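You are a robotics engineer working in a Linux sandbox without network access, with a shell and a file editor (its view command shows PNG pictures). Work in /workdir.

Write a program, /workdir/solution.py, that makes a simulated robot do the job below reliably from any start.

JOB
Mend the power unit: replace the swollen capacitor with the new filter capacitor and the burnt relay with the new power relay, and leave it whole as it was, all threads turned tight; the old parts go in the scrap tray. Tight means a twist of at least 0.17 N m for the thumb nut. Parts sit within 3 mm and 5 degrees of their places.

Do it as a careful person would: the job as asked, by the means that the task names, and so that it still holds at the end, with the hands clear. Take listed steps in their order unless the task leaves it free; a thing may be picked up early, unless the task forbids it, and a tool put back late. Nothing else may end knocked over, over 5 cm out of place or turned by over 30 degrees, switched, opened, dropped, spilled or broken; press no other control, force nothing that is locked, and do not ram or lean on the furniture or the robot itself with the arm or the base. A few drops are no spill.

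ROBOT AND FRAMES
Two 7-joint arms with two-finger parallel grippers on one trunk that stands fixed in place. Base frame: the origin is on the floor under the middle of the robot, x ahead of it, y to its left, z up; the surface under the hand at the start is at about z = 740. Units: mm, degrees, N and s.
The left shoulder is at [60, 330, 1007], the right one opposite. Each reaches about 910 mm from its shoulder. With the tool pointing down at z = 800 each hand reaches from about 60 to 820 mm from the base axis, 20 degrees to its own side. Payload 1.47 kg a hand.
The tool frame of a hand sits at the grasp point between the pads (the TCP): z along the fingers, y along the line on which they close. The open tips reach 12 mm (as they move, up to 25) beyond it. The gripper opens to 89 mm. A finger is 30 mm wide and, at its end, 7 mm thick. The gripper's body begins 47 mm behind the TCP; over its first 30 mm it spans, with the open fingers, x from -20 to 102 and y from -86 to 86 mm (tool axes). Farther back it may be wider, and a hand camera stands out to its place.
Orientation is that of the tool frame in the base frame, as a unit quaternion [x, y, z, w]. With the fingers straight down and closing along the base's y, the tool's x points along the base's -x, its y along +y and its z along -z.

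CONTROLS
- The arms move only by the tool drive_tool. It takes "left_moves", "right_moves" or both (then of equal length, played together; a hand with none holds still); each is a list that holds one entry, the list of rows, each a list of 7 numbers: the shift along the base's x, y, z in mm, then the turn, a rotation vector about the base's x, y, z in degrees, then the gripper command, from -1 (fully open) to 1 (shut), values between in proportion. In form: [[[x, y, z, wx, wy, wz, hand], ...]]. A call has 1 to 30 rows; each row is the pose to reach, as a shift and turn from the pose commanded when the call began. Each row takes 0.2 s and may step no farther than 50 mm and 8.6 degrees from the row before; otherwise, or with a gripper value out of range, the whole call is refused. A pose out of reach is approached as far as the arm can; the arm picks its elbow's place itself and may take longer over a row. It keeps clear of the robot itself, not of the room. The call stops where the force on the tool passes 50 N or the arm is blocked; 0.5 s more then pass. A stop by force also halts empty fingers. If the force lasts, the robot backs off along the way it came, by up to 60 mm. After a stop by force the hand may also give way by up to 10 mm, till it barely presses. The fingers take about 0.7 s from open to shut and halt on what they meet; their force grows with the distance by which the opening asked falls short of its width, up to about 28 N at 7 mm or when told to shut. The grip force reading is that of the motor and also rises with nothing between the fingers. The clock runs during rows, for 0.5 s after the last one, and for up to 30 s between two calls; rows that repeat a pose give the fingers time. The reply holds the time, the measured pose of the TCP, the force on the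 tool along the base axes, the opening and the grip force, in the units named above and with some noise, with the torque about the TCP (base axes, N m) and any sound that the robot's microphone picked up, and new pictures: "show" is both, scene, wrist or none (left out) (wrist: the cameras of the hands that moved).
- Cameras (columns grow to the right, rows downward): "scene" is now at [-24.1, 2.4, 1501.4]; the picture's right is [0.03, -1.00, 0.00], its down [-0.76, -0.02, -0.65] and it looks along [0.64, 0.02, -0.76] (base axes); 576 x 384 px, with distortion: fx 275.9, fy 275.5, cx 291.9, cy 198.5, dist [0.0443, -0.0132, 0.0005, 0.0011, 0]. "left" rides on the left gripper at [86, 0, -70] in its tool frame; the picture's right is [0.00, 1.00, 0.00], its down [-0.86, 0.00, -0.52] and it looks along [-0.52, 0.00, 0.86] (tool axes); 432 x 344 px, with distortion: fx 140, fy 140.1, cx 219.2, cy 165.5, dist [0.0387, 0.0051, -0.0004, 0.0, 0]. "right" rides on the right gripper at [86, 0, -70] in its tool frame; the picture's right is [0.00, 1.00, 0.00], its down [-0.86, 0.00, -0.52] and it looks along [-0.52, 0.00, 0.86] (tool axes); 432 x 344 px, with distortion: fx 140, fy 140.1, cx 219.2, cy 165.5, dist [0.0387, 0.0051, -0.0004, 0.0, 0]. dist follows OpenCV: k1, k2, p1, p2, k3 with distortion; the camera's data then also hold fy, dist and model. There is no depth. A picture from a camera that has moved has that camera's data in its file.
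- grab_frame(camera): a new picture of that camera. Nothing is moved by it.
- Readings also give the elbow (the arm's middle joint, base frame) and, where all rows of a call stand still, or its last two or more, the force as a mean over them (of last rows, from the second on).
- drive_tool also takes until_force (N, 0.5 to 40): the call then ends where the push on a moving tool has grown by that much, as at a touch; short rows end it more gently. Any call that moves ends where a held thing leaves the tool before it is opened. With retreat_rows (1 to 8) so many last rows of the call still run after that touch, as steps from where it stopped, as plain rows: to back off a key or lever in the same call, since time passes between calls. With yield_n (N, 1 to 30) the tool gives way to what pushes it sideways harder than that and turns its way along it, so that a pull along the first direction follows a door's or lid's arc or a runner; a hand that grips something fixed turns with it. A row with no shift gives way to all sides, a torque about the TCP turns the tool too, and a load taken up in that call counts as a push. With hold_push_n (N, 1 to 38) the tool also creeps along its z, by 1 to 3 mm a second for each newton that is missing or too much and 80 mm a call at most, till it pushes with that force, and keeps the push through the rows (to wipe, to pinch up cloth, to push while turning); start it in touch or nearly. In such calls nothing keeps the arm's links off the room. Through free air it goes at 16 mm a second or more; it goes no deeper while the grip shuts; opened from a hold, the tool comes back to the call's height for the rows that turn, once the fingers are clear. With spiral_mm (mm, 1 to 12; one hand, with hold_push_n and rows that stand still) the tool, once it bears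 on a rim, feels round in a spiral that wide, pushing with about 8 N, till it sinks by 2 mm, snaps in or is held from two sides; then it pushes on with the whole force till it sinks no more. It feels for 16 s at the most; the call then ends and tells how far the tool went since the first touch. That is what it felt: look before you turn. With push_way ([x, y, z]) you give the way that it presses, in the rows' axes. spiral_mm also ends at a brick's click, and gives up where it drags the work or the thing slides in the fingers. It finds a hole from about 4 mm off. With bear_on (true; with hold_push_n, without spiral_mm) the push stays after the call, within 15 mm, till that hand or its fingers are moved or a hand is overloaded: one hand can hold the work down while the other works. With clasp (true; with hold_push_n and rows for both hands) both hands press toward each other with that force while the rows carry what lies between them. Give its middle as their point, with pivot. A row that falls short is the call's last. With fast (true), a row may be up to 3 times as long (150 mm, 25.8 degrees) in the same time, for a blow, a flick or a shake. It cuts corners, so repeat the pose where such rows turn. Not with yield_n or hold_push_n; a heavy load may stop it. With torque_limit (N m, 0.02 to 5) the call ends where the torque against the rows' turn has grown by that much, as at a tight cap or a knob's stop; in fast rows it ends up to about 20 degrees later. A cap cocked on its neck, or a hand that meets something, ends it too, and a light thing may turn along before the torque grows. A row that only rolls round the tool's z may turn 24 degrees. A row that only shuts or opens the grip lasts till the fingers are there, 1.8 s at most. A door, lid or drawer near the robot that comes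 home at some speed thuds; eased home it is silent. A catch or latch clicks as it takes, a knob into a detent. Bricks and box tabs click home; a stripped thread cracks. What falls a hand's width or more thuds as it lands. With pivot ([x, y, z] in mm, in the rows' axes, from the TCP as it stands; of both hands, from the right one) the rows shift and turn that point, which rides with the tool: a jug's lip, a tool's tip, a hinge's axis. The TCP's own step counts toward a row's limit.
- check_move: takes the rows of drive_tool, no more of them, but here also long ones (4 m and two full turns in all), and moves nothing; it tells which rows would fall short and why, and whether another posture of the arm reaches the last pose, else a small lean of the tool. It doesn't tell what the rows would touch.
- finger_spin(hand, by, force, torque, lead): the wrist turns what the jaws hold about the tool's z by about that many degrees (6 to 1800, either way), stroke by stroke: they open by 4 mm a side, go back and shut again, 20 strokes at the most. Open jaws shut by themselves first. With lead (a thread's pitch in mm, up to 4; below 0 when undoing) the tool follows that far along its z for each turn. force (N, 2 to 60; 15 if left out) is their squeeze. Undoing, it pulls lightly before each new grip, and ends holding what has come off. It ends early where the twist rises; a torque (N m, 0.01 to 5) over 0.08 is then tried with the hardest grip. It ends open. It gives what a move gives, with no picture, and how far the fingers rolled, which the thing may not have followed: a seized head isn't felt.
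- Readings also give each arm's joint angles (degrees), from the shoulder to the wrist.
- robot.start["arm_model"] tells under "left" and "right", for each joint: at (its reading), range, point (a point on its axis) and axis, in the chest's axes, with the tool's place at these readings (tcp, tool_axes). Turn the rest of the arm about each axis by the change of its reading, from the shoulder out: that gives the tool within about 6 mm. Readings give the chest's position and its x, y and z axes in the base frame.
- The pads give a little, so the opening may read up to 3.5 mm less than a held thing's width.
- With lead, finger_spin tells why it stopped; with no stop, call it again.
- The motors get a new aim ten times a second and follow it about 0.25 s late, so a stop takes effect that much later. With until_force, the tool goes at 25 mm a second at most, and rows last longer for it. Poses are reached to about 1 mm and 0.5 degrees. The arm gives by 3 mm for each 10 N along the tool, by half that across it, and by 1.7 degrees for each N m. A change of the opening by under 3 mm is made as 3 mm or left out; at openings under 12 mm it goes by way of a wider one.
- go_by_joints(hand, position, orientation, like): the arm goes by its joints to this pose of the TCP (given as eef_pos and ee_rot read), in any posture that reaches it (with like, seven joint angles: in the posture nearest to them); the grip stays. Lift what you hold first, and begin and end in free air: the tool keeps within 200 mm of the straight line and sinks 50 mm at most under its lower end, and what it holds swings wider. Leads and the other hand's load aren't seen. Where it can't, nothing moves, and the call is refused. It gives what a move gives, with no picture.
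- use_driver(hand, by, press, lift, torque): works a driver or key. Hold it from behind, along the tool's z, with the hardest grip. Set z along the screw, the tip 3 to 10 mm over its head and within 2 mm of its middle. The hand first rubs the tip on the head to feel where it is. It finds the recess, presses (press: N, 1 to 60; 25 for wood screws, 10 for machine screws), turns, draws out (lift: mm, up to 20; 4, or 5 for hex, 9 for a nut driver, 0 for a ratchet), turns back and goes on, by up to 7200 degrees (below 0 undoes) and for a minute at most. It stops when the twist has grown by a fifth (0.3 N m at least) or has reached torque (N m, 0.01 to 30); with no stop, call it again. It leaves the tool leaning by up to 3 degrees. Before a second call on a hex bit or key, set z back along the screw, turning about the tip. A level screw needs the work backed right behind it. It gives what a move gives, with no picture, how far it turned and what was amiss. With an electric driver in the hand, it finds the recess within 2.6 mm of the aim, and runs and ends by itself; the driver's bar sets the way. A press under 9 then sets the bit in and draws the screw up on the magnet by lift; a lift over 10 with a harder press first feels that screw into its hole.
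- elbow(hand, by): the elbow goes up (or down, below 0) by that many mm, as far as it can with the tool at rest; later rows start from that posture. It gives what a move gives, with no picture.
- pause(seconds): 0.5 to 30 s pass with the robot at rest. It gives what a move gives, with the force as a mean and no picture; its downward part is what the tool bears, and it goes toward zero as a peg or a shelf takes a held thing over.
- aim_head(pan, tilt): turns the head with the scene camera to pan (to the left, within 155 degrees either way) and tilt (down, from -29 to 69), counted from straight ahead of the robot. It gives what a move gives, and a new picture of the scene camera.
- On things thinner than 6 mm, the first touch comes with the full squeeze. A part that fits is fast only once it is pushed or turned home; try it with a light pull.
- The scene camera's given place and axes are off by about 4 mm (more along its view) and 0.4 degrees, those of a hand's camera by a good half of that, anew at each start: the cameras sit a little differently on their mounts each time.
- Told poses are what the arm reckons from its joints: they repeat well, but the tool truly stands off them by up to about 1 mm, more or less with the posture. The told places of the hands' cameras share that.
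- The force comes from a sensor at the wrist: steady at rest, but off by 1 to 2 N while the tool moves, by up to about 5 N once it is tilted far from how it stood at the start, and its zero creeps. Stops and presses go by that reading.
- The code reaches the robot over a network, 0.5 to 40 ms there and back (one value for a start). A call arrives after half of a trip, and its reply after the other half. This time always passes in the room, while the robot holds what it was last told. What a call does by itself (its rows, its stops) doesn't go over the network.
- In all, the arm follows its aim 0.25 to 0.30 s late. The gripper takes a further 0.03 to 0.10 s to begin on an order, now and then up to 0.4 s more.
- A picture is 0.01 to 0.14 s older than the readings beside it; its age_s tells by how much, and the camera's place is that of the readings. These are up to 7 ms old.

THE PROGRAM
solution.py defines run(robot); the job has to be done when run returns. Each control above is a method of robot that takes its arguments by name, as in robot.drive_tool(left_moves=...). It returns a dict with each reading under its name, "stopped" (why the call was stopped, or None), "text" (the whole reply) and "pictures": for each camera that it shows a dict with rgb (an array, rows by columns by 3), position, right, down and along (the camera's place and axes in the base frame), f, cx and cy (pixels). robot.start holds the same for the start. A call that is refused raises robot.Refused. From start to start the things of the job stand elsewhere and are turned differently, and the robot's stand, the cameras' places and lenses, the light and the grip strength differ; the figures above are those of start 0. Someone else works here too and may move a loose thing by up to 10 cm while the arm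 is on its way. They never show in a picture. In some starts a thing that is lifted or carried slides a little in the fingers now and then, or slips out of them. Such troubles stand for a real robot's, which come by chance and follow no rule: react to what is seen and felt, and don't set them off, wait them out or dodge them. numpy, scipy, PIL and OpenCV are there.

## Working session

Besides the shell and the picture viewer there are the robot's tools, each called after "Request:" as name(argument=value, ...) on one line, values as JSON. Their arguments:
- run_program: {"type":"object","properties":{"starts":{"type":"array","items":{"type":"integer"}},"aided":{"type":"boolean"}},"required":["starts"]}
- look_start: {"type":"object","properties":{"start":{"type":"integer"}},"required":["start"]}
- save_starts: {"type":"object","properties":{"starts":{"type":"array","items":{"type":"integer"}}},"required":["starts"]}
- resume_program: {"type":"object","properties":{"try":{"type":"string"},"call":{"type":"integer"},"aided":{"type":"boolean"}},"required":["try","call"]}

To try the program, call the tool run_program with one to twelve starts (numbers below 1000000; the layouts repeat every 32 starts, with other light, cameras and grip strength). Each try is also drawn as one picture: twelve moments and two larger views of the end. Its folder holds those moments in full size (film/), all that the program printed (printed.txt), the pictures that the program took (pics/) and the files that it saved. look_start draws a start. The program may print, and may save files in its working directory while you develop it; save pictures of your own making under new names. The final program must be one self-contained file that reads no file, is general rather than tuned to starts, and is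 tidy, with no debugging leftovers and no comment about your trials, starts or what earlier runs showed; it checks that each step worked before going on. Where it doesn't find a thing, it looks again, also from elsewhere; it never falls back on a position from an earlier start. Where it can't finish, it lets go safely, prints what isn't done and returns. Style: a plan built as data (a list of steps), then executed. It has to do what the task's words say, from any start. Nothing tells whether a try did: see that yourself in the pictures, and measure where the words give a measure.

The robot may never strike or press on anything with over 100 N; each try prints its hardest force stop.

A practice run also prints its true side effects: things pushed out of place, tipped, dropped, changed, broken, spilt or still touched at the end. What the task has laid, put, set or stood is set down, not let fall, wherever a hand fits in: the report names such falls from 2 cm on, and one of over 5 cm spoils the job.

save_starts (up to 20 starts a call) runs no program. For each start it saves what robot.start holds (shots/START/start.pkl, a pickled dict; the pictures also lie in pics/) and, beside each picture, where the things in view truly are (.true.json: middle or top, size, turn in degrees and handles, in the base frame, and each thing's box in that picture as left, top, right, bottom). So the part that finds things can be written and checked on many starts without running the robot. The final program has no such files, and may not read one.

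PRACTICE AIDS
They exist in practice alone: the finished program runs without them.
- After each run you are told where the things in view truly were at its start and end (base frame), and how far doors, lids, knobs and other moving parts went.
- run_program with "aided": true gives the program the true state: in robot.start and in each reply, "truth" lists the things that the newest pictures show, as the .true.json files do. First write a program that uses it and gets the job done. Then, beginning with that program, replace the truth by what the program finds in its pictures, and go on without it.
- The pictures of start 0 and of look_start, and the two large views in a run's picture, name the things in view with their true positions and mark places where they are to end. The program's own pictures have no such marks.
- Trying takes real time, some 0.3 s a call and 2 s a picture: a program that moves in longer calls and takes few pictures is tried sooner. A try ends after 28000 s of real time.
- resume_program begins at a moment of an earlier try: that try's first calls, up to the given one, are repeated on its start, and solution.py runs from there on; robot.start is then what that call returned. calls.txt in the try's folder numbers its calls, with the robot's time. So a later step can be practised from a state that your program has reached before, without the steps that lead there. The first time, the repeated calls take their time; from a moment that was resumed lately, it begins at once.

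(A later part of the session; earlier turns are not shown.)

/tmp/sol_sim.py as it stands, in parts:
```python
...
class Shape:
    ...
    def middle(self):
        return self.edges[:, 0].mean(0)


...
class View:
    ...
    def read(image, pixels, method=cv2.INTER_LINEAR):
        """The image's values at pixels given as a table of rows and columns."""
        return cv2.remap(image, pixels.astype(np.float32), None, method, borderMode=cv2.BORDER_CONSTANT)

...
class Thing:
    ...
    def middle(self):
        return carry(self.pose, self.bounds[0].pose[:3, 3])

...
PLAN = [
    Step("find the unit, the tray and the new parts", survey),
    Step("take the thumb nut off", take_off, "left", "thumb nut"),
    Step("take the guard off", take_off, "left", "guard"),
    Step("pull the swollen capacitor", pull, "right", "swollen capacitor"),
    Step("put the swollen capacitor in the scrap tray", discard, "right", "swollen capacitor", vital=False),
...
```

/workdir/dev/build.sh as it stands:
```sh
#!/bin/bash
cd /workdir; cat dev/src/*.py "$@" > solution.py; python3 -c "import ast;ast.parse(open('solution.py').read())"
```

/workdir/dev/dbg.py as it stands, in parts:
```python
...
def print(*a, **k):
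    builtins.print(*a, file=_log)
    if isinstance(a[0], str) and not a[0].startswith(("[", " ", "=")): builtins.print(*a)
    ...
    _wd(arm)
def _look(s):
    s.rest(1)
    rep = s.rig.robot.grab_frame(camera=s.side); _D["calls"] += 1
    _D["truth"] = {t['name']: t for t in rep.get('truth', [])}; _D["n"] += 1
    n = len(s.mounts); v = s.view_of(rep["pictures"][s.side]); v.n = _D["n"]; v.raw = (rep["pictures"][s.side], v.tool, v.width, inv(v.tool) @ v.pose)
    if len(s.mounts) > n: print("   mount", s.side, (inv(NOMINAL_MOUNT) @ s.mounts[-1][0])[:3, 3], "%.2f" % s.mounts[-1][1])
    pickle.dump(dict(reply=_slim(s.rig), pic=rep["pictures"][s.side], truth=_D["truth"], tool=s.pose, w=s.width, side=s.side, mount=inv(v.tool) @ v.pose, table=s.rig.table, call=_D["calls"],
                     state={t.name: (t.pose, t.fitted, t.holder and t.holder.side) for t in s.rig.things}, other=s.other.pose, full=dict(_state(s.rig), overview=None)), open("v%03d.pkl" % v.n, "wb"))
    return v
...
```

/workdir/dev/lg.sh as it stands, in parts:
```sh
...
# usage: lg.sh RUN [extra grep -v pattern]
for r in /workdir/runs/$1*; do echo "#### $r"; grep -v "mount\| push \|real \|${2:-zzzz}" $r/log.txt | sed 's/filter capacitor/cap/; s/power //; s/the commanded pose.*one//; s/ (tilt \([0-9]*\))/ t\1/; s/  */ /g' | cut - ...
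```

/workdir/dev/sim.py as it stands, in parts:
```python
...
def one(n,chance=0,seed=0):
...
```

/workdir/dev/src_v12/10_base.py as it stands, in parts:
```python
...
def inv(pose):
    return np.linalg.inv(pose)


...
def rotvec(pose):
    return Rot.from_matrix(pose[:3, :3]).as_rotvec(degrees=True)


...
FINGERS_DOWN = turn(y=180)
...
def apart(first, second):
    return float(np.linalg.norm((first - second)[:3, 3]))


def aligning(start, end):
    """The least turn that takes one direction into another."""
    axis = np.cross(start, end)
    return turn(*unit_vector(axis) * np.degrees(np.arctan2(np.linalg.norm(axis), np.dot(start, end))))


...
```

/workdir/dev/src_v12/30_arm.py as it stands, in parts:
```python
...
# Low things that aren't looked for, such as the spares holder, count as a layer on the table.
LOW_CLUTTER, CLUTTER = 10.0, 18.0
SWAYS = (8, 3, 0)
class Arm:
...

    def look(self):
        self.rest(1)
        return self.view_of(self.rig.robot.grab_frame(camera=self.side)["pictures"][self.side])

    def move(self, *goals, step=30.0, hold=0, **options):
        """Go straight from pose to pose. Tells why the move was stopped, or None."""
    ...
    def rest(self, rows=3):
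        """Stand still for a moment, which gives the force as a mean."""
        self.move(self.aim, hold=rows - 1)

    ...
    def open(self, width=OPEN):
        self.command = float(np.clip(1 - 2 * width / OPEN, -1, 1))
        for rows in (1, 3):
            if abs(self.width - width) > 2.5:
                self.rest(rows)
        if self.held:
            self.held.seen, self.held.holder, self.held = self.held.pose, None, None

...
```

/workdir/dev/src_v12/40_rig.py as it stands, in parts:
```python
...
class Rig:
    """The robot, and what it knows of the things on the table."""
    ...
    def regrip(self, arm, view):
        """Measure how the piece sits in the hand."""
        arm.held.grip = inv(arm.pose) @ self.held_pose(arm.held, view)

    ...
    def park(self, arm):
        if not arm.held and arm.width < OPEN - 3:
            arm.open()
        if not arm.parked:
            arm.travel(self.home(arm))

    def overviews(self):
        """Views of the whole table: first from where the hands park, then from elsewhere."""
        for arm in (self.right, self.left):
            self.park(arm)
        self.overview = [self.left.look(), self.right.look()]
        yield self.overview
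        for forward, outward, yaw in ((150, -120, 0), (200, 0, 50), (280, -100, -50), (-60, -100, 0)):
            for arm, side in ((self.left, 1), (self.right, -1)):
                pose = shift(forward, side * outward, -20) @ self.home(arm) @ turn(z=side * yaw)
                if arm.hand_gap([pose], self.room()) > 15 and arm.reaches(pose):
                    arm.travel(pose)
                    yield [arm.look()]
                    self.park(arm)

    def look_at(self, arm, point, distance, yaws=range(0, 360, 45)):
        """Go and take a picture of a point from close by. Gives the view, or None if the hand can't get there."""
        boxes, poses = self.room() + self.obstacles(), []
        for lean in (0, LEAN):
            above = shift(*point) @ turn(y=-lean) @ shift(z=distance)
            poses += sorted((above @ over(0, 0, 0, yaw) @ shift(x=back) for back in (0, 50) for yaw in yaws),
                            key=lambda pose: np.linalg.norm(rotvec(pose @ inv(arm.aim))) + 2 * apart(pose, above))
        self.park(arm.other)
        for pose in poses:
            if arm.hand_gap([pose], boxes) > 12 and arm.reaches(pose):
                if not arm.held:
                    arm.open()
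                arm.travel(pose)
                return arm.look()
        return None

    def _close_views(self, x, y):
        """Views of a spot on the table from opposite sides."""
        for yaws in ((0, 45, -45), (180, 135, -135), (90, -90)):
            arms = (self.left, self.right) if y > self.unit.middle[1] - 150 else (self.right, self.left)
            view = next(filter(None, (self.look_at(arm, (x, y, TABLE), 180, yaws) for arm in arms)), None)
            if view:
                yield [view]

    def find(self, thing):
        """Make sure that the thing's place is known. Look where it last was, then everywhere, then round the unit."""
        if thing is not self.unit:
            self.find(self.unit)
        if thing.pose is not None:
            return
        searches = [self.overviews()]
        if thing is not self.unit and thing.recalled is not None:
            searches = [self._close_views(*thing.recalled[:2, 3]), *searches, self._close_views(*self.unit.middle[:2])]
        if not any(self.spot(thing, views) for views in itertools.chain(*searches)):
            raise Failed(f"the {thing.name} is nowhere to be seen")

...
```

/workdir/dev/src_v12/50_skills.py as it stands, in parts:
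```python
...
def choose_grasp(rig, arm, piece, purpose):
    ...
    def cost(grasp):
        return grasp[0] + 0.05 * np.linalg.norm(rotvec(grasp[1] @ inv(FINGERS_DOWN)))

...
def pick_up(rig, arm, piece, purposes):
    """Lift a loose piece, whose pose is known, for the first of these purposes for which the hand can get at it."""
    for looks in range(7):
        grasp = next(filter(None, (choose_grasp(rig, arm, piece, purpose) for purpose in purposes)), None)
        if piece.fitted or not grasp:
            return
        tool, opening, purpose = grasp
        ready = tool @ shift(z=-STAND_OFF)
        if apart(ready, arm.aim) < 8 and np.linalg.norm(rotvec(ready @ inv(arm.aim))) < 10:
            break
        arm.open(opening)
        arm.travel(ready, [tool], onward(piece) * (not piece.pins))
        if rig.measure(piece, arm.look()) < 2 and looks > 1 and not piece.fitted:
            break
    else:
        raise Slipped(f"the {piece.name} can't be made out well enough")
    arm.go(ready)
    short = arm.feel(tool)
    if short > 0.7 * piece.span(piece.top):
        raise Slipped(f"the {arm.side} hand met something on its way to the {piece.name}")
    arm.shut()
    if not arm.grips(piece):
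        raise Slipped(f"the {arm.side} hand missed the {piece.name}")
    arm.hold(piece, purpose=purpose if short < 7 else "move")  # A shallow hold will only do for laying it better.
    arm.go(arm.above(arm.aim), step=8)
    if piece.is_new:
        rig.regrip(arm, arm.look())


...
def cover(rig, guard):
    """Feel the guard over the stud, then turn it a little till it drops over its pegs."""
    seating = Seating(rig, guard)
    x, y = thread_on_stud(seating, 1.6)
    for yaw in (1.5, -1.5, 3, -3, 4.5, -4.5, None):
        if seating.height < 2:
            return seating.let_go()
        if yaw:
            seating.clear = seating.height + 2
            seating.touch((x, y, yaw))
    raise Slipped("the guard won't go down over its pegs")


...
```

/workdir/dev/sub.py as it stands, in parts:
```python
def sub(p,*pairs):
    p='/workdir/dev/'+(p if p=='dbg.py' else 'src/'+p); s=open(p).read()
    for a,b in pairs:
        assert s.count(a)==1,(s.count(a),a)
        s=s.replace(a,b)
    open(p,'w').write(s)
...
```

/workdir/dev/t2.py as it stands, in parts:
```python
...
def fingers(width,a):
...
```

View /workdir/v/m.png

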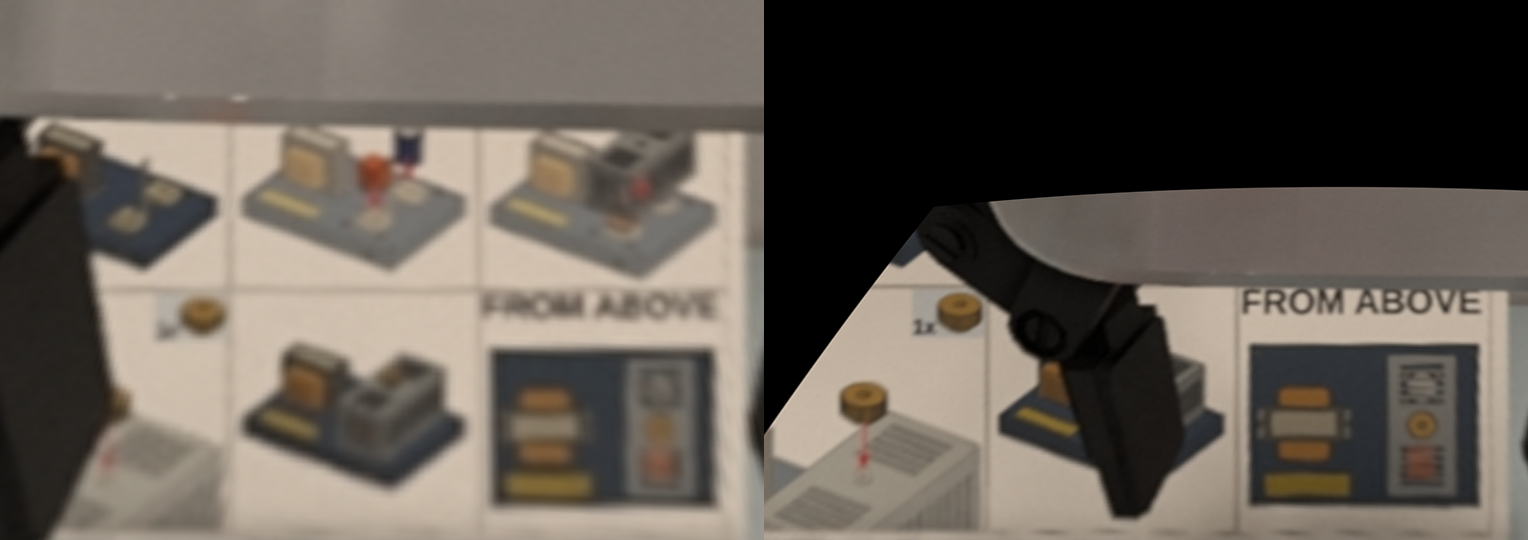

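```bash
cd /workdir/dev; cat > /tmp/e.py <<'E'
from sub import *
sub('30_arm.py',
("LOW_CLUTTER, CLUTTER = 10.0, 18.0","LOW_CLUTTER, CLUTTER = 14.0, 18.0"),
("""    def look(self):
        self.rest(1)
""","""    def look(self):
        self.rest(1)
        if apart(self.aim, self.pose) > 1.5 or angle_between(self.aim, self.pose) > 1:
            self.aim = self.pose  # The robot gives way to pushes and twists, and then counts from where it is.
"""))
sub('10_base.py',
("""def aligning(start, end):""","""def angle_between(first, second):
    return float(np.linalg.norm(rotvec(first @ inv(second))))


def aligning(start, end):"""))
sub('40_rig.py',("key=lambda pose: np.linalg.norm(rotvec(pose @ inv(arm.aim))) + 2 * apart(pose, above))","key=lambda pose: angle_between(pose, arm.aim) + 2 * apart(pose, above))"))
sub('50_skills.py',
("0.05 * np.linalg.norm(rotvec(grasp[1] @ inv(FINGERS_DOWN)))","0.05 * angle_between(grasp[1], FINGERS_DOWN)"),
("np.linalg.norm(rotvec(ready @ inv(arm.aim))) < 10","angle_between(ready, arm.aim) < 10"),
("""    for yaw in (1.5, -1.5, 3, -3, 4.5, -4.5, None):
        if seating.height < 2:
""","""    for yaw in (1.5, -1.5, 3, -3, 4.5, -4.5, None):
        if seating.height >= 2:  # It would also seem to stand high if it had slid in the fingers.
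            rig.regrip(seating.arm, seating.arm.look())
        if seating.height < 2:
"""))
E
PYTHONPATH=.:$PYTHONPATH python3 /tmp/e.py; cd ..
python3 - <<'E'
s=open('/workdir/dev/dbg.py').read()
s=s.replace("""def _look(s):
    s.rest(1)
""","""def _look(s):
    s.rest(1)
    if apart(s.aim, s.pose) > 1.5 or angle_between(s.aim, s.pose) > 1:
        print("   rebase", (s.pose - s.aim)[:3, 3], "%.1f" % angle_between(s.aim, s.pose)); s.aim = s.pose
""")
open('/workdir/dev/dbg.py','w').write(s)
E
cp /tmp/sim.out /tmp/sim0.out; W=300 dev/simall.sh "range(0,16)" "range(16,32)" > /tmp/sim.out; for f in /tmp/sim0.out /tmp/sim.out; do python3 - $f <<'E'
import re,sys,numpy as np
t=open(sys.argv[1]).read()
print([round(np.mean([float(x) for x in re.findall(k+r' ([\d.]+)',t)]),2) for k in ('calls','mean h','risk')], np.mean([float(x) for x in re.findall(r'offer2? \[.*? (\d+)\.\]',t)]), t.count('laid'), t.count('HITS'), t.count('Not done'), t.count('Trace'), t.count('HIGH'))
E
done; grep -c . /tmp/sim.out; grep "HITS\|:.*:" /tmp/sim.out | cut -c1-250
```

```text
[np.float64(309.38), np.float64(68.03), np.float64(0.57)] 80.83333333333333 9 4 0 0 0
[np.float64(308.75), np.float64(69.88), np.float64(0.6)] 80.83333333333333 9 4 0 0 0
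32
start 11 seed 0  calls 302 looks 30 t 454 cpu 20 carried 2767 mean h 72 max h 139 least inland 44 risk 0.67  offer [100. 30. 75.]; offer [120. -30. 100.]  HITS {0} 
start 12 seed 0  calls 308 looks 30 t 467 cpu 19 carried 2790 mean h 72 max h 139 least inland 85 risk 0.60  offer [120. 90. 75.]; offer [120. 90. 75.]  HITS {0} 
start 18 seed 0  calls 312 looks 31 t 490 cpu 19 carried 3118 mean h 68 max h 139 least inland 70 risk 0.52  offer [120. -30. 75.]; offer [120. -30. 75.]  HITS {1} 
start 22 seed 0  calls 321 looks 34 t 498 cpu 18 carried 3128 mean h 67 max h 139 least inland 39 risk 0.59  laid filter ca:move [-125. 5.]; offer [120. 90. 75.]; offer [120. -30. 100.]  HITS {0} 
```

```bash
cd /workdir; sed -n '1,/== take the thumb/p' runs/065_start437/log.txt | grep -v mount | cut -c1-130; sed -n '1,/== take the thumb/p' runs/065_start435/log.txt | grep -v mount | cut -c1-130;  sed -n '1,/== take the thumb/p' runs/064_start417/log.txt | grep -v mount | cut -c1-130; dev/build.sh dev/dbg.py
```

```text
== find the unit, the tray and the new parts [0 0s]
[10 13s] v2 spot power unit at [613.4 179.3 785.1] yaw -89.9 tilt 0 [0.92, 0.32] 0.3s
[10 13s] v2 spot scrap tray at [634.7 -10.5 751.2] yaw 22.8 tilt 0 [1.57, 1.5, 0.62] 0.3s
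[10 13s] v2 spot poster at [803.5 257.2 750.7] yaw -85.8 tilt 0 [1.18, 1.16, 1.13] 0.9s
[10 13s] v2 spot filter capacitor none [0.34, 0.26, 0.24] 0.9s
[10 13s] v2 spot power relay at [696.3 342.9 753.6] yaw -3.8 tilt 90 [1.24, 1.19, 1.18] 1.5s
[15 26s] v3 spot filter capacitor none [0.59, 0.58, 0.54] 0.9s
[21 38s] v4 spot filter capacitor none [] 0.0s
[27 46s] v5 spot filter capacitor at [716.1 144.9 755.1] yaw -116.8 tilt 90 [0.9, 0.9, 0.88] 1.0s
   real 45s
== take the thumb nut off [27 46s]
== find the unit, the tray and the new parts [0 0s]
[10 13s] v2 spot power unit none [0.7, 0.35] 0.4s
[16 23s] v3 spot power unit at [617.3 130.7 785.6] yaw -89.5 tilt 0 [1.03, 0.64] 0.2s
[16 23s] v3 spot scrap tray at [546.8 -73.9 751.3] yaw 29.9 tilt 0 [1.4, 1.4, 1.39] 0.2s
[16 23s] v3 spot poster at [785.1  29.5 751.5] yaw -83.0 tilt 0 [1.46, 1.12, 0.85] 0.5s
[16 23s] v3 spot filter capacitor at [476.6 159.  755.1] yaw -164.8 tilt 90 [1.39, 1.39, 1.27] 0.9s
[16 23s] v3 spot power relay at [481.9  72.7 753.3] yaw -51.1 tilt 90 [1.68, 1.67, 1.67] 0.7s
   real 22s
== take the thumb nut off [16 23s]
== find the unit, the tray and the new parts [0 0s]
[11 14s] v2 spot power unit none [0.73, 0.29] 0.3s
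[16 24s] v3 spot power unit at [664.1 130.8 785.2] yaw -90.1 tilt 0 [1.07, 0.67, 0.64] 0.2s
[16 24s] v3 spot scrap tray at [689.1 -87.1 750.7] yaw 174.8 tilt 0 [1.44, 1.44, 0.58] 0.1s
[16 24s] v3 spot poster at [857.3 205.9 751.4] yaw -94.9 tilt 0 [1.61, 1.61, 1.53] 0.5s
[16 24s] v3 spot filter capacitor at [525.  147.4 755. ] yaw 122.5 tilt 90 [1.44, 1.44, 1.3] 0.9s
[16 24s] v3 spot power relay at [670.9 271.7 759. ] yaw -202.6 tilt 0 [1.53, 1.5, 1.43] 0.6s
   real 23s
== take the thumb nut off [16 24s]
```

```bash
cd /workdir/dev; cat > /tmp/e.py <<'E'
from sub import *
sub('40_rig.py',
('''"""Views of the whole table: first from where the hands park, then from elsewhere."""''','''"""Views of the table: first from where the hands park, then from elsewhere, at last from over the unit."""'''),
("""                    yield [arm.look()]
                    self.park(arm)
""","""                    yield [arm.look()]
                    self.park(arm)
        if self.unit.pose is not None:
            yield from self._close_views(*self.unit.middle[:2])
"""),
('''Look where it last was, then everywhere, then round the unit."""''','''Look where it last was, then everywhere."""'''),
("""        searches = [self.overviews()]
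        if thing is not self.unit and thing.recalled is not None:
            searches = [self._close_views(*thing.recalled[:2, 3]), *searches, self._close_views(*self.unit.middle[:2])]
        if not any(self.spot(thing, views) for views in itertools.chain(*searches)):
""","""        nearby = [] if thing is self.unit or thing.recalled is None else self._close_views(*thing.recalled[:2, 3])
        if not any(self.spot(thing, views) for views in itertools.chain(nearby, self.overviews())):
"""))
E
PYTHONPATH=.:$PYTHONPATH python3 /tmp/e.py; cd ..; cat > /tmp/t.py <<'E'
src=open('/workdir/dev/sim.py').read().split('if __name__=="__main__"')[0]
exec(src)
_s=Rig.spot
def spot(g,t,views,near=None):
    if t.name=="filter capacitor" and g.robot.looks<K: return False
    return _s(g,t,views,near)
Rig.spot=spot; PLAN[:]=PLAN[:3]
for K in (11,13,30):
    for n in (21,5): one(n)
E
python3 /tmp/t.py | cut -c1-200; dev/build.sh dev/dbg.py; awk 'length>120' dev/src/*.py
```

```text
--- start 21 seed 0
The power unit is mended.
   calls 97 looks 13 t 224 cpu 4 carried 689 mean h 76 max h 139 least inland 85 risk 0.15
   
--- start 5 seed 0
The power unit is mended.
   calls 101 looks 13 t 225 cpu 7 carried 656 mean h 84 max h 139 least inland 55 risk 0.28
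   
--- start 21 seed 0
Can't find the unit, the tray and the new parts: not to be seen: filter capacitor.
Not done: find the unit, the tray and the new parts; take the thumb nut off; take the guard off
   calls 78 looks 12 t 138 cpu 2 carried 0 mean h 50 max h 50 least inland 100 risk 0.00
   
--- start 5 seed 0
Can't find the unit, the tray and the new parts: not to be seen: filter capacitor.
Not done: find the unit, the tray and the new parts; take the thumb nut off; take the guard off
   calls 78 looks 11 t 129 cpu 2 carried 0 mean h 50 max h 50 least inland 100 risk 0.00
   
--- start 21 seed 0
Can't find the unit, the tray and the new parts: not to be seen: filter capacitor.
Not done: find the unit, the tray and the new parts; take the thumb nut off; take the guard off
   calls 78 looks 12 t 138 cpu 1 carried 0 mean h 50 max h 50 least inland 100 risk 0.00
   
--- start 5 seed 0
Can't find the unit, the tray and the new parts: not to be seen: filter capacitor.
Not done: find the unit, the tray and the new parts; take the thumb nut off; take the guard off
   calls 78 looks 11 t 129 cpu 2 carried 0 mean h 50 max h 50 least inland 100 risk 0.00
   
```

Request:
run_program(starts=[439,440,441,442,443,444,445,446,447,449,458,462])

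```text
start 439: the program ran to its end; ended at 886 s after 399 calls; force stops 0; side effects: none; picture: runs/066_start439/film.png
truly, at the start (base frame, mm): vented guard middle [615.0, 82.0, 795.0], turned -90.0 degrees; filter capacitor middle [561.0, 395.0, 755.0], turned 117.0 degrees; power relay middle [594.0, 270.0, 753.0], turned -5.0 degrees; thumb nut middle [615.0, 82.0, 829.0], turned -90.0 degrees; burnt relay middle [584.0, 82.0, 788.0], turned -90.0 degrees; psu scrap top [664.0, -127.0, 744.0], turned -18.0 degrees; scrap tray middle [664.0, -127.0, 751.0], turned -18.0 degrees; microfibre cloth middle [573.0, -462.0, 853.0], its own corners [[480.0, -365.0, 853.0], [474.0, -550.0, 853.0], [660.0, -557.0, 853.0], [666.0, -372.0, 853.0]], 100% lying open; power unit middle [615.0, 130.0, 785.0], turned -90.0 degrees
truly, at the end (base frame, mm): vented guard middle [612.0, 80.0, 795.0], turned -91.0 degrees; power relay middle [581.0, 81.0, 788.0], turned -91.0 degrees; thumb nut middle [612.0, 80.0, 829.0], turned 53.0 degrees; swollen capacitor middle [690.0, -134.0, 759.0], turned -106.0 degrees; burnt relay middle [632.0, -117.0, 763.0], turned -108.0 degrees; psu scrap top [665.0, -126.0, 744.0], turned -18.0 degrees; microfibre cloth middle [573.0, -462.0, 853.0], its own corners [[480.0, -365.0, 853.0], [474.0, -550.0, 853.0], [660.0, -557.0, 853.0], [666.0, -372.0, 853.0]], 100% lying open; power unit middle [613.0, 128.0, 785.0], turned -91.0 degrees; spares holder middle [671.0, 367.0, 747.0], turned -97.0 degrees; scrap tray middle [665.0, -126.0, 751.0], turned -18.0 degrees
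truly, parts that move: socket clamp turns from 0 (shut) to 105 (open) degrees: -0 at the start, -0 to -0 on the way, -0 at the end
plug in the power relay: the power relay slipped out of the left hand
The power unit is mended.

start 440: the program ran to its end; ended at 906 s after 364 calls; force stops 0; side effects: none; picture: runs/066_start440/film.png
truly, at the start (base frame, mm): vented guard middle [665.0, 32.0, 795.0], turned -90.0 degrees; filter capacitor middle [696.0, 203.0, 755.0], turned 112.0 degrees; power relay middle [502.0, 147.0, 753.0], turned -106.0 degrees; thumb nut middle [665.0, 32.0, 829.0], turned -90.0 degrees; burnt relay middle [634.0, 32.0, 788.0], turned -90.0 degrees; psu scrap top [649.0, -137.0, 744.0], turned -13.0 degrees; scrap tray middle [649.0, -137.0, 751.0], turned -13.0 degrees; spares holder middle [644.0, 312.0, 747.0], turned -118.0 degrees; power unit middle [665.0, 80.0, 785.0], turned -90.0 degrees
truly, at the end (base frame, mm): vented guard middle [662.0, 31.0, 795.0], turned -91.0 degrees; power relay middle [631.0, 31.0, 788.0], turned -91.0 degrees; thumb nut middle [662.0, 31.0, 829.0], turned -115.0 degrees; swollen capacitor middle [625.0, -132.0, 759.0], turned -103.0 degrees; burnt relay middle [676.0, -143.0, 763.0], turned -103.0 degrees; psu scrap top [649.0, -137.0, 744.0], turned -13.0 degrees; microfibre cloth middle [623.0, -512.0, 853.0], its own corners [[530.0, -415.0, 853.0], [524.0, -600.0, 853.0], [710.0, -607.0, 853.0], [716.0, -422.0, 853.0]], 100% lying open; spares holder middle [644.0, 312.0, 747.0], turned -118.0 degrees; scrap tray middle [649.0, -137.0, 751.0], turned -13.0 degrees; power unit middle [663.0, 79.0, 785.0], turned -91.0 degrees
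The power unit is mended.

start 441: the program ran to its end; ended at 914 s after 383 calls; force stops 0; side effects: none; picture: runs/066_start441/film.png
truly, at the start (base frame, mm): vented guard middle [665.0, 32.0, 795.0], turned -90.0 degrees; filter capacitor middle [546.0, 287.0, 755.0], turned -155.0 degrees; power relay middle [818.0, 236.0, 753.0], turned 27.0 degrees; thumb nut middle [665.0, 32.0, 829.0], turned -90.0 degrees; burnt relay middle [634.0, 32.0, 788.0], turned -90.0 degrees; psu scrap top [643.0, -137.0, 744.0], turned -36.0 degrees; power unit middle [665.0, 80.0, 785.0], turned -90.0 degrees; spares holder middle [655.0, 275.0, 747.0], turned -90.0 degrees; scrap tray middle [643.0, -137.0, 751.0], turned -36.0 degrees
truly, at the end (base frame, mm): vented guard middle [662.0, 30.0, 795.0], turned -91.0 degrees; power relay middle [631.0, 31.0, 788.0], turned -91.0 degrees; thumb nut middle [662.0, 30.0, 829.0], turned -131.0 degrees; swollen capacitor middle [672.0, -145.0, 759.0], turned -123.0 degrees; burnt relay middle [634.0, -129.0, 757.0], turned -117.0 degrees; psu scrap top [644.0, -137.0, 744.0], turned -36.0 degrees; microfibre cloth middle [623.0, -512.0, 853.0], its own corners [[530.0, -414.0, 853.0], [524.0, -600.0, 853.0], [710.0, -607.0, 853.0], [716.0, -421.0, 853.0]], 100% lying open; spares holder middle [655.0, 275.0, 747.0], turned -90.0 degrees; scrap tray middle [644.0, -137.0, 751.0], turned -36.0 degrees; power unit middle [663.0, 78.0, 785.0], turned -91.0 degrees
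The power unit is mended.

start 442: the program ran to its end; ended at 870 s after 403 calls; force stops 0; side effects: none; picture: runs/066_start442/film.png
truly, at the start (base frame, mm): vented guard middle [615.0, 82.0, 795.0], turned -90.0 degrees; filter capacitor middle [650.0, 255.0, 755.0], turned 119.0 degrees; power relay middle [796.0, 308.0, 753.0], turned 149.0 degrees; thumb nut middle [615.0, 82.0, 829.0], turned -90.0 degrees; burnt relay middle [584.0, 82.0, 788.0], turned -90.0 degrees; psu scrap top [643.0, -83.0, 744.0], turned 12.0 degrees; scrap tray middle [643.0, -83.0, 751.0], turned 12.0 degrees; spares holder middle [559.0, 345.0, 747.0], turned -82.0 degrees; microfibre cloth middle [573.0, -462.0, 853.0], its own corners [[480.0, -365.0, 853.0], [474.0, -550.0, 853.0], [660.0, -557.0, 853.0], [666.0, -372.0, 853.0]], 100% lying open; power unit middle [615.0, 130.0, 785.0], turned -90.0 degrees
truly, at the end (base frame, mm): vented guard middle [613.0, 81.0, 795.0], turned -91.0 degrees; power relay middle [583.0, 82.0, 788.0], turned -91.0 degrees; thumb nut middle [613.0, 81.0, 829.0], turned 62.0 degrees; swollen capacitor middle [616.0, -87.0, 759.0], turned -78.0 degrees; burnt relay middle [671.0, -75.0, 763.0], turned -78.0 degrees; psu scrap top [643.0, -82.0, 744.0], turned 12.0 degrees; spares holder middle [559.0, 345.0, 747.0], turned -82.0 degrees; microfibre cloth middle [573.0, -462.0, 853.0], its own corners [[480.0, -365.0, 853.0], [474.0, -550.0, 853.0], [660.0, -557.0, 853.0], [666.0, -372.0, 853.0]], 100% lying open; power unit middle [614.0, 129.0, 785.0], turned -91.0 degrees; scrap tray middle [643.0, -82.0, 751.0], turned 12.0 degrees
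truly, parts that move: socket clamp turns from 0 (shut) to 105 (open) degrees: -0 at the start, -0 to -0 on the way, -0 at the end
The power unit is mended.

start 443: the program ran to its end; ended at 1051 s after 531 calls; force stops 0; side effects: none; picture: runs/066_start443/film.png
truly, at the start (base frame, mm): vented guard middle [615.0, 32.0, 795.0], turned -90.0 degrees; filter capacitor middle [731.0, 74.0, 755.0], turned -150.0 degrees; power relay middle [600.0, 275.0, 758.0], turned -56.0 degrees; thumb nut middle [615.0, 32.0, 829.0], turned -90.0 degrees; burnt relay middle [584.0, 32.0, 788.0], turned -90.0 degrees; psu scrap top [538.0, -91.0, 744.0], turned 2.0 degrees; scrap tray middle [538.0, -91.0, 751.0], turned 2.0 degrees; power unit middle [615.0, 80.0, 785.0], turned -90.0 degrees; microfibre cloth middle [573.0, -512.0, 853.0], its own corners [[480.0, -415.0, 853.0], [474.0, -600.0, 853.0], [660.0, -607.0, 853.0], [666.0, -422.0, 853.0]], 100% lying open; spares holder middle [585.0, 304.0, 747.0], turned -86.0 degrees
truly, at the end (base frame, mm): vented guard middle [613.0, 30.0, 795.0], turned -92.0 degrees; power relay middle [582.0, 31.0, 788.0], turned -91.0 degrees; thumb nut middle [613.0, 30.0, 829.0], turned -155.0 degrees; swollen capacitor middle [567.0, -88.0, 759.0], turned -89.0 degrees; burnt relay middle [506.0, -89.0, 757.0], turned 74.0 degrees; psu scrap top [538.0, -91.0, 744.0], turned 2.0 degrees; microfibre cloth middle [573.0, -512.0, 853.0], its own corners [[480.0, -415.0, 853.0], [474.0, -600.0, 853.0], [660.0, -607.0, 853.0], [666.0, -422.0, 853.0]], 100% lying open; spares holder middle [585.0, 304.0, 747.0], turned -86.0 degrees; scrap tray middle [538.0, -91.0, 751.0], turned 2.0 degrees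; power unit middle [614.0, 78.0, 785.0], turned -91.0 degrees
plug in the filter capacitor: the filter capacitor has swung round between the fingers
screw the thumb nut tight: the thumb nut slipped out of the left hand
screw the thumb nut tight: the thumb nut slipped out of the left hand
screw the thumb nut tight: the thumb nut slipped out of the left hand
screw the thumb nut tight: the thumb nut slipped out of the left hand
The power unit is mended.

start 444: the program ran to its end; ended at 828 s after 360 calls; force stops 0; side effects: none; picture: runs/066_start444/film.png
truly, at the start (base frame, mm): vented guard middle [615.0, 32.0, 795.0], turned -90.0 degrees; filter capacitor middle [511.0, 167.0, 755.0], turned 163.0 degrees; power relay middle [504.0, 234.0, 753.0], turned 5.0 degrees; thumb nut middle [615.0, 32.0, 829.0], turned -90.0 degrees; psu scrap top [589.0, -103.0, 744.0], turned -17.0 degrees; scrap tray middle [589.0, -103.0, 751.0], turned -17.0 degrees; power unit middle [615.0, 80.0, 785.0], turned -90.0 degrees; microfibre cloth middle [573.0, -512.0, 853.0], its own corners [[480.0, -415.0, 853.0], [474.0, -600.0, 853.0], [660.0, -607.0, 853.0], [666.0, -422.0, 853.0]], 100% lying open; spares holder middle [639.0, 296.0, 747.0], turned -96.0 degrees
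truly, at the end (base frame, mm): vented guard middle [613.0, 31.0, 795.0], turned -91.0 degrees; power relay middle [582.0, 32.0, 788.0], turned -91.0 degrees; thumb nut middle [613.0, 31.0, 829.0], turned -100.0 degrees; swollen capacitor middle [613.0, -110.0, 759.0], turned -107.0 degrees; burnt relay middle [573.0, -79.0, 757.0], turned 66.0 degrees; psu scrap top [589.0, -103.0, 744.0], turned -17.0 degrees; microfibre cloth middle [573.0, -512.0, 853.0], its own corners [[480.0, -415.0, 853.0], [474.0, -600.0, 853.0], [660.0, -607.0, 853.0], [666.0, -422.0, 853.0]], 100% lying open; spares holder middle [639.0, 296.0, 747.0], turned -96.0 degrees; scrap tray middle [589.0, -103.0, 751.0], turned -17.0 degrees; power unit middle [614.0, 79.0, 785.0], turned -91.0 degrees
The power unit is mended.

start 445: the program ran to its end; ended at 862 s after 372 calls; force stops 0; side effects: none; picture: runs/066_start445/film.png
truly, at the start (base frame, mm): vented guard middle [615.0, 32.0, 795.0], turned -90.0 degrees; filter capacitor middle [479.0, 208.0, 755.0], turned 107.0 degrees; power relay middle [678.0, 385.0, 753.0], turned 63.0 degrees; thumb nut middle [615.0, 32.0, 829.0], turned -90.0 degrees; burnt relay middle [584.0, 32.0, 788.0], turned -90.0 degrees; psu scrap top [608.0, -111.0, 744.0], turned -11.0 degrees; spares holder middle [528.0, 297.0, 747.0], turned -97.0 degrees; power unit middle [615.0, 80.0, 785.0], turned -90.0 degrees; scrap tray middle [608.0, -111.0, 751.0], turned -11.0 degrees
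truly, at the end (base frame, mm): vented guard middle [613.0, 31.0, 795.0], turned -91.0 degrees; power relay middle [582.0, 31.0, 788.0], turned -91.0 degrees; thumb nut middle [613.0, 31.0, 829.0], turned -117.0 degrees; swollen capacitor middle [633.0, -114.0, 759.0], turned -101.0 degrees; burnt relay middle [568.0, -129.0, 761.0], turned -101.0 degrees; psu scrap top [608.0, -111.0, 744.0], turned -11.0 degrees; spares holder middle [528.0, 297.0, 747.0], turned -97.0 degrees; microfibre cloth middle [573.0, -512.0, 853.0], its own corners [[480.0, -415.0, 853.0], [474.0, -600.0, 853.0], [660.0, -607.0, 853.0], [666.0, -422.0, 853.0]], 100% lying open; power unit middle [614.0, 79.0, 785.0], turned -91.0 degrees; scrap tray middle [608.0, -111.0, 751.0], turned -11.0 degrees
The power unit is mended.

start 446: the program ran to its end; ended at 836 s after 349 calls; force stops 0; side effects: none; picture: runs/066_start446/film.png
truly, at the start (base frame, mm): vented guard middle [665.0, 32.0, 795.0], turned -90.0 degrees; filter capacitor middle [549.0, 178.0, 755.0], turned 14.0 degrees; power relay middle [783.0, 205.0, 753.0], turned 54.0 degrees; thumb nut middle [665.0, 32.0, 829.0], turned -90.0 degrees; burnt relay middle [634.0, 32.0, 788.0], turned -90.0 degrees; psu scrap top [657.0, -138.0, 744.0], turned -21.0 degrees; spares holder middle [596.0, 262.0, 747.0], turned -96.0 degrees
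truly, at the end (base frame, mm): vented guard middle [663.0, 32.0, 795.0], turned -91.0 degrees; power relay middle [632.0, 32.0, 788.0], turned -91.0 degrees; thumb nut middle [663.0, 31.0, 829.0], turned -133.0 degrees; swollen capacitor middle [682.0, -154.0, 759.0], turned -115.0 degrees; burnt relay middle [643.0, -131.0, 761.0], turned -119.0 degrees; psu scrap top [657.0, -138.0, 744.0], turned -21.0 degrees; spares holder middle [596.0, 262.0, 747.0], turned -96.0 degrees; microfibre cloth middle [623.0, -512.0, 853.0], its own corners [[530.0, -414.0, 853.0], [524.0, -600.0, 853.0], [710.0, -607.0, 853.0], [716.0, -421.0, 853.0]], 100% lying open; scrap tray middle [657.0, -138.0, 751.0], turned -21.0 degrees; power unit middle [664.0, 79.0, 785.0], turned -91.0 degrees
The power unit is mended.

start 447: the program ran to its end; ended at 863 s after 364 calls; force stops 0; side effects: none; picture: runs/066_start447/film.png
truly, at the start (base frame, mm): vented guard middle [665.0, 32.0, 795.0], turned -90.0 degrees; filter capacitor middle [667.0, 274.0, 755.0], turned 147.0 degrees; power relay middle [561.0, 356.0, 753.0], turned 136.0 degrees; thumb nut middle [665.0, 32.0, 829.0], turned -90.0 degrees; psu scrap top [609.0, -127.0, 744.0], turned -2.0 degrees; spares holder middle [578.0, 243.0, 747.0], turned -91.0 degrees; scrap tray middle [609.0, -127.0, 751.0], turned -2.0 degrees; power unit middle [665.0, 80.0, 785.0], turned -90.0 degrees; microfibre cloth middle [623.0, -512.0, 853.0], its own corners [[530.0, -415.0, 853.0], [524.0, -600.0, 853.0], [710.0, -607.0, 853.0], [716.0, -422.0, 853.0]], 100% lying open
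truly, at the end (base frame, mm): vented guard middle [663.0, 30.0, 795.0], turned -91.0 degrees; filter capacitor middle [694.0, 30.0, 791.0], turned -91.0 degrees; power relay middle [632.0, 31.0, 788.0], turned -91.0 degrees; thumb nut middle [663.0, 31.0, 829.0], turned -138.0 degrees; swollen capacitor middle [642.0, -130.0, 759.0], turned -92.0 degrees; burnt relay middle [597.0, -126.0, 757.0], turned -91.0 degrees; psu scrap top [610.0, -127.0, 744.0], turned -2.0 degrees; spares holder middle [578.0, 243.0, 747.0], turned -91.0 degrees; microfibre cloth middle [623.0, -512.0, 853.0], its own corners [[530.0, -415.0, 853.0], [524.0, -600.0, 853.0], [710.0, -607.0, 853.0], [716.0, -422.0, 853.0]], 100% lying open; scrap tray middle [610.0, -127.0, 751.0], turned -2.0 degrees; power unit middle [663.0, 79.0, 785.0], turned -91.0 degrees
The power unit is mended.

start 449: the program ran to its end; ended at 864 s after 366 calls; force stops 0; side effects: none; picture: runs/066_start449/film.png
truly, at the start (base frame, mm): vented guard middle [665.0, 82.0, 795.0], turned -90.0 degrees; filter capacitor middle [530.0, 141.0, 755.0], turned -57.0 degrees; power relay middle [673.0, 276.0, 753.0], turned 155.0 degrees; thumb nut middle [665.0, 82.0, 829.0], turned -90.0 degrees; psu scrap top [690.0, -87.0, 744.0], turned -6.0 degrees; spares holder middle [631.0, 371.0, 747.0], turned -82.0 degrees; power unit middle [665.0, 130.0, 785.0], turned -90.0 degrees
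truly, at the end (base frame, mm): vented guard middle [663.0, 80.0, 795.0], turned -91.0 degrees; filter capacitor middle [694.0, 80.0, 791.0], turned -91.0 degrees; power relay middle [632.0, 82.0, 788.0], turned -91.0 degrees; thumb nut middle [663.0, 81.0, 829.0], turned -93.0 degrees; swollen capacitor middle [716.0, -91.0, 759.0], turned -95.0 degrees; burnt relay middle [655.0, -82.0, 763.0], turned -95.0 degrees; psu scrap top [690.0, -87.0, 744.0], turned -6.0 degrees; microfibre cloth middle [623.0, -462.0, 853.0], its own corners [[530.0, -365.0, 853.0], [524.0, -550.0, 853.0], [710.0, -557.0, 853.0], [716.0, -372.0, 853.0]], 100% lying open; spares holder middle [631.0, 371.0, 747.0], turned -82.0 degrees; power unit middle [664.0, 129.0, 785.0], turned -91.0 degrees; scrap tray middle [690.0, -87.0, 751.0], turned -6.0 degrees
truly, parts that move: socket clamp turns from 0 (shut) to 105 (open) degrees: -0 at the start, -0 to -0 on the way, -0 at the end
The power unit is mended.

start 458: the program ran to its end; ended at 957 s after 443 calls; force stops 0; side effects: none; picture: runs/066_start458/film.png
truly, at the start (base frame, mm): vented guard middle [665.0, 32.0, 795.0], turned -90.0 degrees; filter capacitor middle [655.0, 205.0, 755.0], turned -13.0 degrees; power relay middle [535.0, 147.0, 753.0], turned 126.0 degrees; thumb nut middle [665.0, 32.0, 829.0], turned -90.0 degrees; psu scrap top [743.0, -148.0, 744.0], turned -13.0 degrees; power unit middle [665.0, 80.0, 785.0], turned -90.0 degrees; spares holder middle [671.0, 315.0, 747.0], turned -107.0 degrees
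truly, at the end (base frame, mm): vented guard middle [665.0, 31.0, 795.0], turned -90.0 degrees; power relay middle [634.0, 32.0, 789.0], turned -90.0 degrees; thumb nut middle [664.0, 32.0, 829.0], turned -129.0 degrees; swollen capacitor middle [769.0, -154.0, 759.0], turned -103.0 degrees; burnt relay middle [708.0, -139.0, 763.0], turned -104.0 degrees; psu scrap top [744.0, -147.0, 744.0], turned -13.0 degrees; microfibre cloth middle [623.0, -512.0, 853.0], its own corners [[530.0, -415.0, 853.0], [524.0, -600.0, 853.0], [710.0, -607.0, 853.0], [716.0, -422.0, 853.0]], 100% lying open; spares holder middle [671.0, 315.0, 747.0], turned -107.0 degrees; power unit middle [665.0, 80.0, 785.0], turned -90.0 degrees
truly, parts that move: socket clamp turns from 0 (shut) to 105 (open) degrees: -0 at the start, -0 to -0 on the way, -0 at the end
plug in the filter capacitor: the filter capacitor slipped out of the left hand
screw the thumb nut tight: the thumb nut slipped out of the left hand
The power unit is mended.

start 462: the program ran to its end; ended at 848 s after 366 calls; force stops 0; side effects: none; picture: runs/066_start462/film.png
truly, at the start (base frame, mm): vented guard middle [665.0, 82.0, 795.0], turned -90.0 degrees; filter capacitor middle [626.0, 407.0, 755.0], turned -47.0 degrees; power relay middle [770.0, 262.0, 753.0], turned -54.0 degrees; thumb nut middle [665.0, 82.0, 829.0], turned -90.0 degrees; burnt relay middle [634.0, 82.0, 788.0], turned -90.0 degrees; psu scrap top [672.0, -65.0, 744.0], turned 28.0 degrees; spares holder middle [630.0, 288.0, 747.0], turned -91.0 degrees; scrap tray middle [672.0, -65.0, 751.0], turned 28.0 degrees
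truly, at the end (base frame, mm): vented guard middle [664.0, 80.0, 795.0], turned -91.0 degrees; power relay middle [633.0, 80.0, 788.0], turned -91.0 degrees; thumb nut middle [664.0, 80.0, 829.0], turned -98.0 degrees; swollen capacitor middle [691.0, -44.0, 759.0], turned -56.0 degrees; burnt relay middle [666.0, -82.0, 757.0], turned -48.0 degrees; psu scrap top [673.0, -64.0, 744.0], turned 28.0 degrees; microfibre cloth middle [623.0, -462.0, 853.0], its own corners [[530.0, -365.0, 853.0], [524.0, -550.0, 853.0], [710.0, -557.0, 853.0], [716.0, -372.0, 853.0]], 100% lying open; spares holder middle [630.0, 288.0, 747.0], turned -91.0 degrees; power unit middle [664.0, 128.0, 785.0], turned -91.0 degrees; scrap tray middle [673.0, -64.0, 751.0], turned 28.0 degrees
The power unit is mended.
```

```bash
cd /workdir; awk '/== screw/,/== take the hands/' runs/066_start443/log.txt | grep -v "mount\| push \|traced" | sed 's/filter capacitor/cap/; s/the commanded pose.*one//; s/thumb //g; s/  */ /g' | cut -c1-125 | head -64; grep -h rebase runs/066*/log.txt | wc -l;  grep -h rebase runs/066*/log.txt | sort -k5 | tail -5
```

```text
== screw the nut tight [383 721s]
[388 725s] v38 spot nut at [460.1 80.3 746.5] yaw -5.3 tilt 0 [1.57, 1.56, 1.46] 0.5s
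[392 728s] v39 spot nut at [459.8 80.1 746.5] yaw -5.2 tilt 0 [1.68, 1.68, 1.67] 0.4s
[396 734s] shut left 22.4 grip 27.5 [ 0.8 0.1 -1. ]
 pick left ('use', array([-0. , -0. , -5.2]))
[398 738s] drive_tool {} stopped in row 8 (left hand): the held thing left the tool; z 805.4 w 0.0
screw the nut tight: the nut slipped out of the left hand
[405 744s] v40 spot nut at [463.4 113.3 746.9] yaw 60.0 tilt 0 [1.75, 1.74, 1.74] 0.9s
[408 747s] v41 spot nut at [462.8 113.4 746.4] yaw -242.2 tilt 180 [1.51, 1.5, 1.5] 0.9s
[412 753s] v42 spot nut at [462.6 113.1 746.3] yaw -242.4 tilt 180 [1.31, 1.3, 1.29] 1.1s
[416 760s] shut left 22.0 grip 28.2 [ 0.1 -0.3 2. ]
 pick left ('tip', array([17.5, 31.7, 55.8]))
[423 768s] go_by_joints {} stopped (left hand): the held thing left the tool; z 802.2 w 0.0
 carried in 6 calls: least x over edge 91, top 53
screw the nut tight: the nut slipped out of the left hand
 rebase [ 1.1 -2.6 0.5] 0.4
[430 776s] v43 spot nut at [474.8 76.4 746.9] yaw -90.1 tilt 0 [1.67, 1.67, 1.66] 0.8s
[433 779s] v44 spot nut at [473.5 74.6 746.9] yaw -90.1 tilt 0 [1.44, 1.42, 1.42] 1.0s
[437 784s] v45 spot nut at [473.9 76. 746.3] yaw -46.8 tilt 180 [1.51, 1.51, 1.5] 1.0s
[441 791s] v46 spot nut at [472.2 76.3 746.2] yaw -46.6 tilt 180 [1.63, 1.63, 1.6] 0.4s
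[444 794s] v47 spot nut at [473.4 76.7 746.7] yaw -46.8 tilt 179 [1.28, 1.26, 1.26] 1.0s
[448 801s] shut left 22.0 grip 27.8 [-0.3 0.5 3.8]
 pick left ('tip', array([ -5.4, 35.9, -16.1]))
[453 808s] go_by_joints {} stopped (left hand): the held thing left the tool; z 800.4 w 0.0
 carried in 4 calls: least x over edge 122, top 41
screw the nut tight: the nut slipped out of the left hand
[460 815s] v48 spot nut at [514.2 103.4 751. ] yaw -12.9 tilt 90 [1.23, 1.2, 1.19] 0.8s
[463 818s] v49 spot nut at [512.2 104.2 751. ] yaw -13.5 tilt 90 [1.16, 1.14, 1.14] 1.0s
[467 823s] v50 spot nut at [512.2 104.3 750.9] yaw -10.0 tilt 90 [1.6, 1.6, 1.6] 1.0s
[471 829s] v51 spot nut at [510.6 103.9 751.1] yaw -16.9 tilt 90 [1.52, 1.51, 1.51] 1.0s
[475 835s] shut left 22.0 grip 27.3 [1.1 0.1 1.6]
 pick left ('tip', array([ -5.1, 34.7, -16.1]))
[478 842s] go_by_joints {} stopped (left hand): the held thing left the tool; z 804.5 w 0.0
 carried in 2 calls: least x over edge 120, top 48
screw the nut tight: the nut slipped out of the left hand
[486 851s] v52 spot nut at [521.1 112.7 746.6] yaw 40.9 tilt 0 [1.63, 1.63, 1.63] 0.8s
[489 854s] v53 spot nut at [521.1 112.7 746.6] yaw 41.0 tilt 0 [1.63, 1.63, 1.62] 0.9s
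[493 858s] v54 spot nut at [520.6 112.7 747.2] yaw -72.3 tilt 0 [1.6, 1.6, 1.6] 1.0s
[496 862s] v55 spot nut at [520.2 113. 747.7] yaw -68.6 tilt 0 [1.64, 1.64, 1.63] 1.1s
[500 869s] shut left 21.6 grip 27.6 [ 0.5 0.3 -1. ]
 pick left ('use', array([-0.2, 1.5, -8.6]))
[504 875s] v56 held nut moved [0.3 0. 0.8] [0. 0.1 0. ] ERR
[504 875s] v56 spot power unit at [613.3 77.8 784.4] yaw -91.3 tilt 0 [1.15, 1.15, 1.15] 0.7s
 [508 882s] touch [0. 5. 0.] xyh [1.1 4.2 8.2] rot [-0.1 -0.2 -0.1] F [-1.7 0.8 4.8] T [ 20. 20. -10.] []
 [511 885s] touch [0. 0. 0.] xyh [-1.4 0.1 7. ] rot [ 0. 0.3 -0.1] F [-7.6 2.4 5. ] T [ 40. 190. 20.] []
[512 953s] finger_spin {'fingers rolled': 1090.0, 'strokes': 7} None z 856.1 w 32.8
[513 1028s] finger_spin {'fingers rolled': 1041.0, 'strokes': 8} the twist at the wrist rose to the torque asked for z 855.3 
[516 1031s] shut left 0.0 grip 22.4 [ 0.5 0. -1. ]
 feel height_over_seat short 5.5
 nut over seat 0.5
[522 1038s] shut left 21.6 grip 27.9 [-0.3 0.5 -0.5]
 real 340s
== take the hands clear [526 1042s]
10
   rebase [ 0.2 -0.3 -2.2] 0.1
   rebase [-0.   0.1 -1.8] 0.2
   rebase [-0.3  0.2 -2.7] 0.2
   rebase [-0.6  0.  -1.6] 0.2
   rebase [-0.3  0.5 -1.8] 0.3
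```

```bash
cd /workdir; cat > /tmp/st.py <<'E'
import glob,re,collections
C=collections.defaultdict(lambda:[0,0]); 
for f in sorted(glob.glob('runs/0[3-6]*/log.txt')):
    L=open(f).read().split('\n'); step=''; seq=[]
    for i,l in enumerate(L):
        if l.startswith('=='): step=l
        m=re.match(r"\s+pick (\w+) \('(\w+)",l)
        if m:
            piece='nut' if 'nut' in step else 'guard' if 'guard' in step else 'cap' if 'capac' in step else 'relay'
            slip=False
            for k in L[i+1:]:
                if 'left the tool' in k or 'slipped out' in k: slip=True; break
                if 'set_down' in k or ' shut ' in k or ' touch ' in k or k.startswith('=='): break
            C[piece,m[2]][0]+=1; C[piece,m[2]][1]+=slip
            if piece=='nut' and m[2]=='tip': seq.append((l.split('array')[1],slip))
    if seq: print(f,seq)
for k,v in sorted(C.items()): print(k,v)
E
python3 /tmp/st.py; python3 dev/show.py 066_start443 42:140 47:140 51:140 55:140
```

```text
runs/066_start443/log.txt [('([17.5, 31.7, 55.8]))', True), ('([ -5.4,  35.9, -16.1]))', True), ('([ -5.1,  34.7, -16.1]))', True)]
('cap', 'move') [19, 3]
('cap', 'tip') [8, 1]
('cap', 'use') [132, 9]
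('guard', 'move') [4, 0]
('guard', 'tip') [9, 0]
('guard', 'use') [115, 3]
('nut', 'move') [1, 0]
('nut', 'tip') [3, 3]
('nut', 'use') [113, 3]
('relay', 'move') [13, 0]
('relay', 'tip') [5, 0]
('relay', 'use') [119, 6]
```

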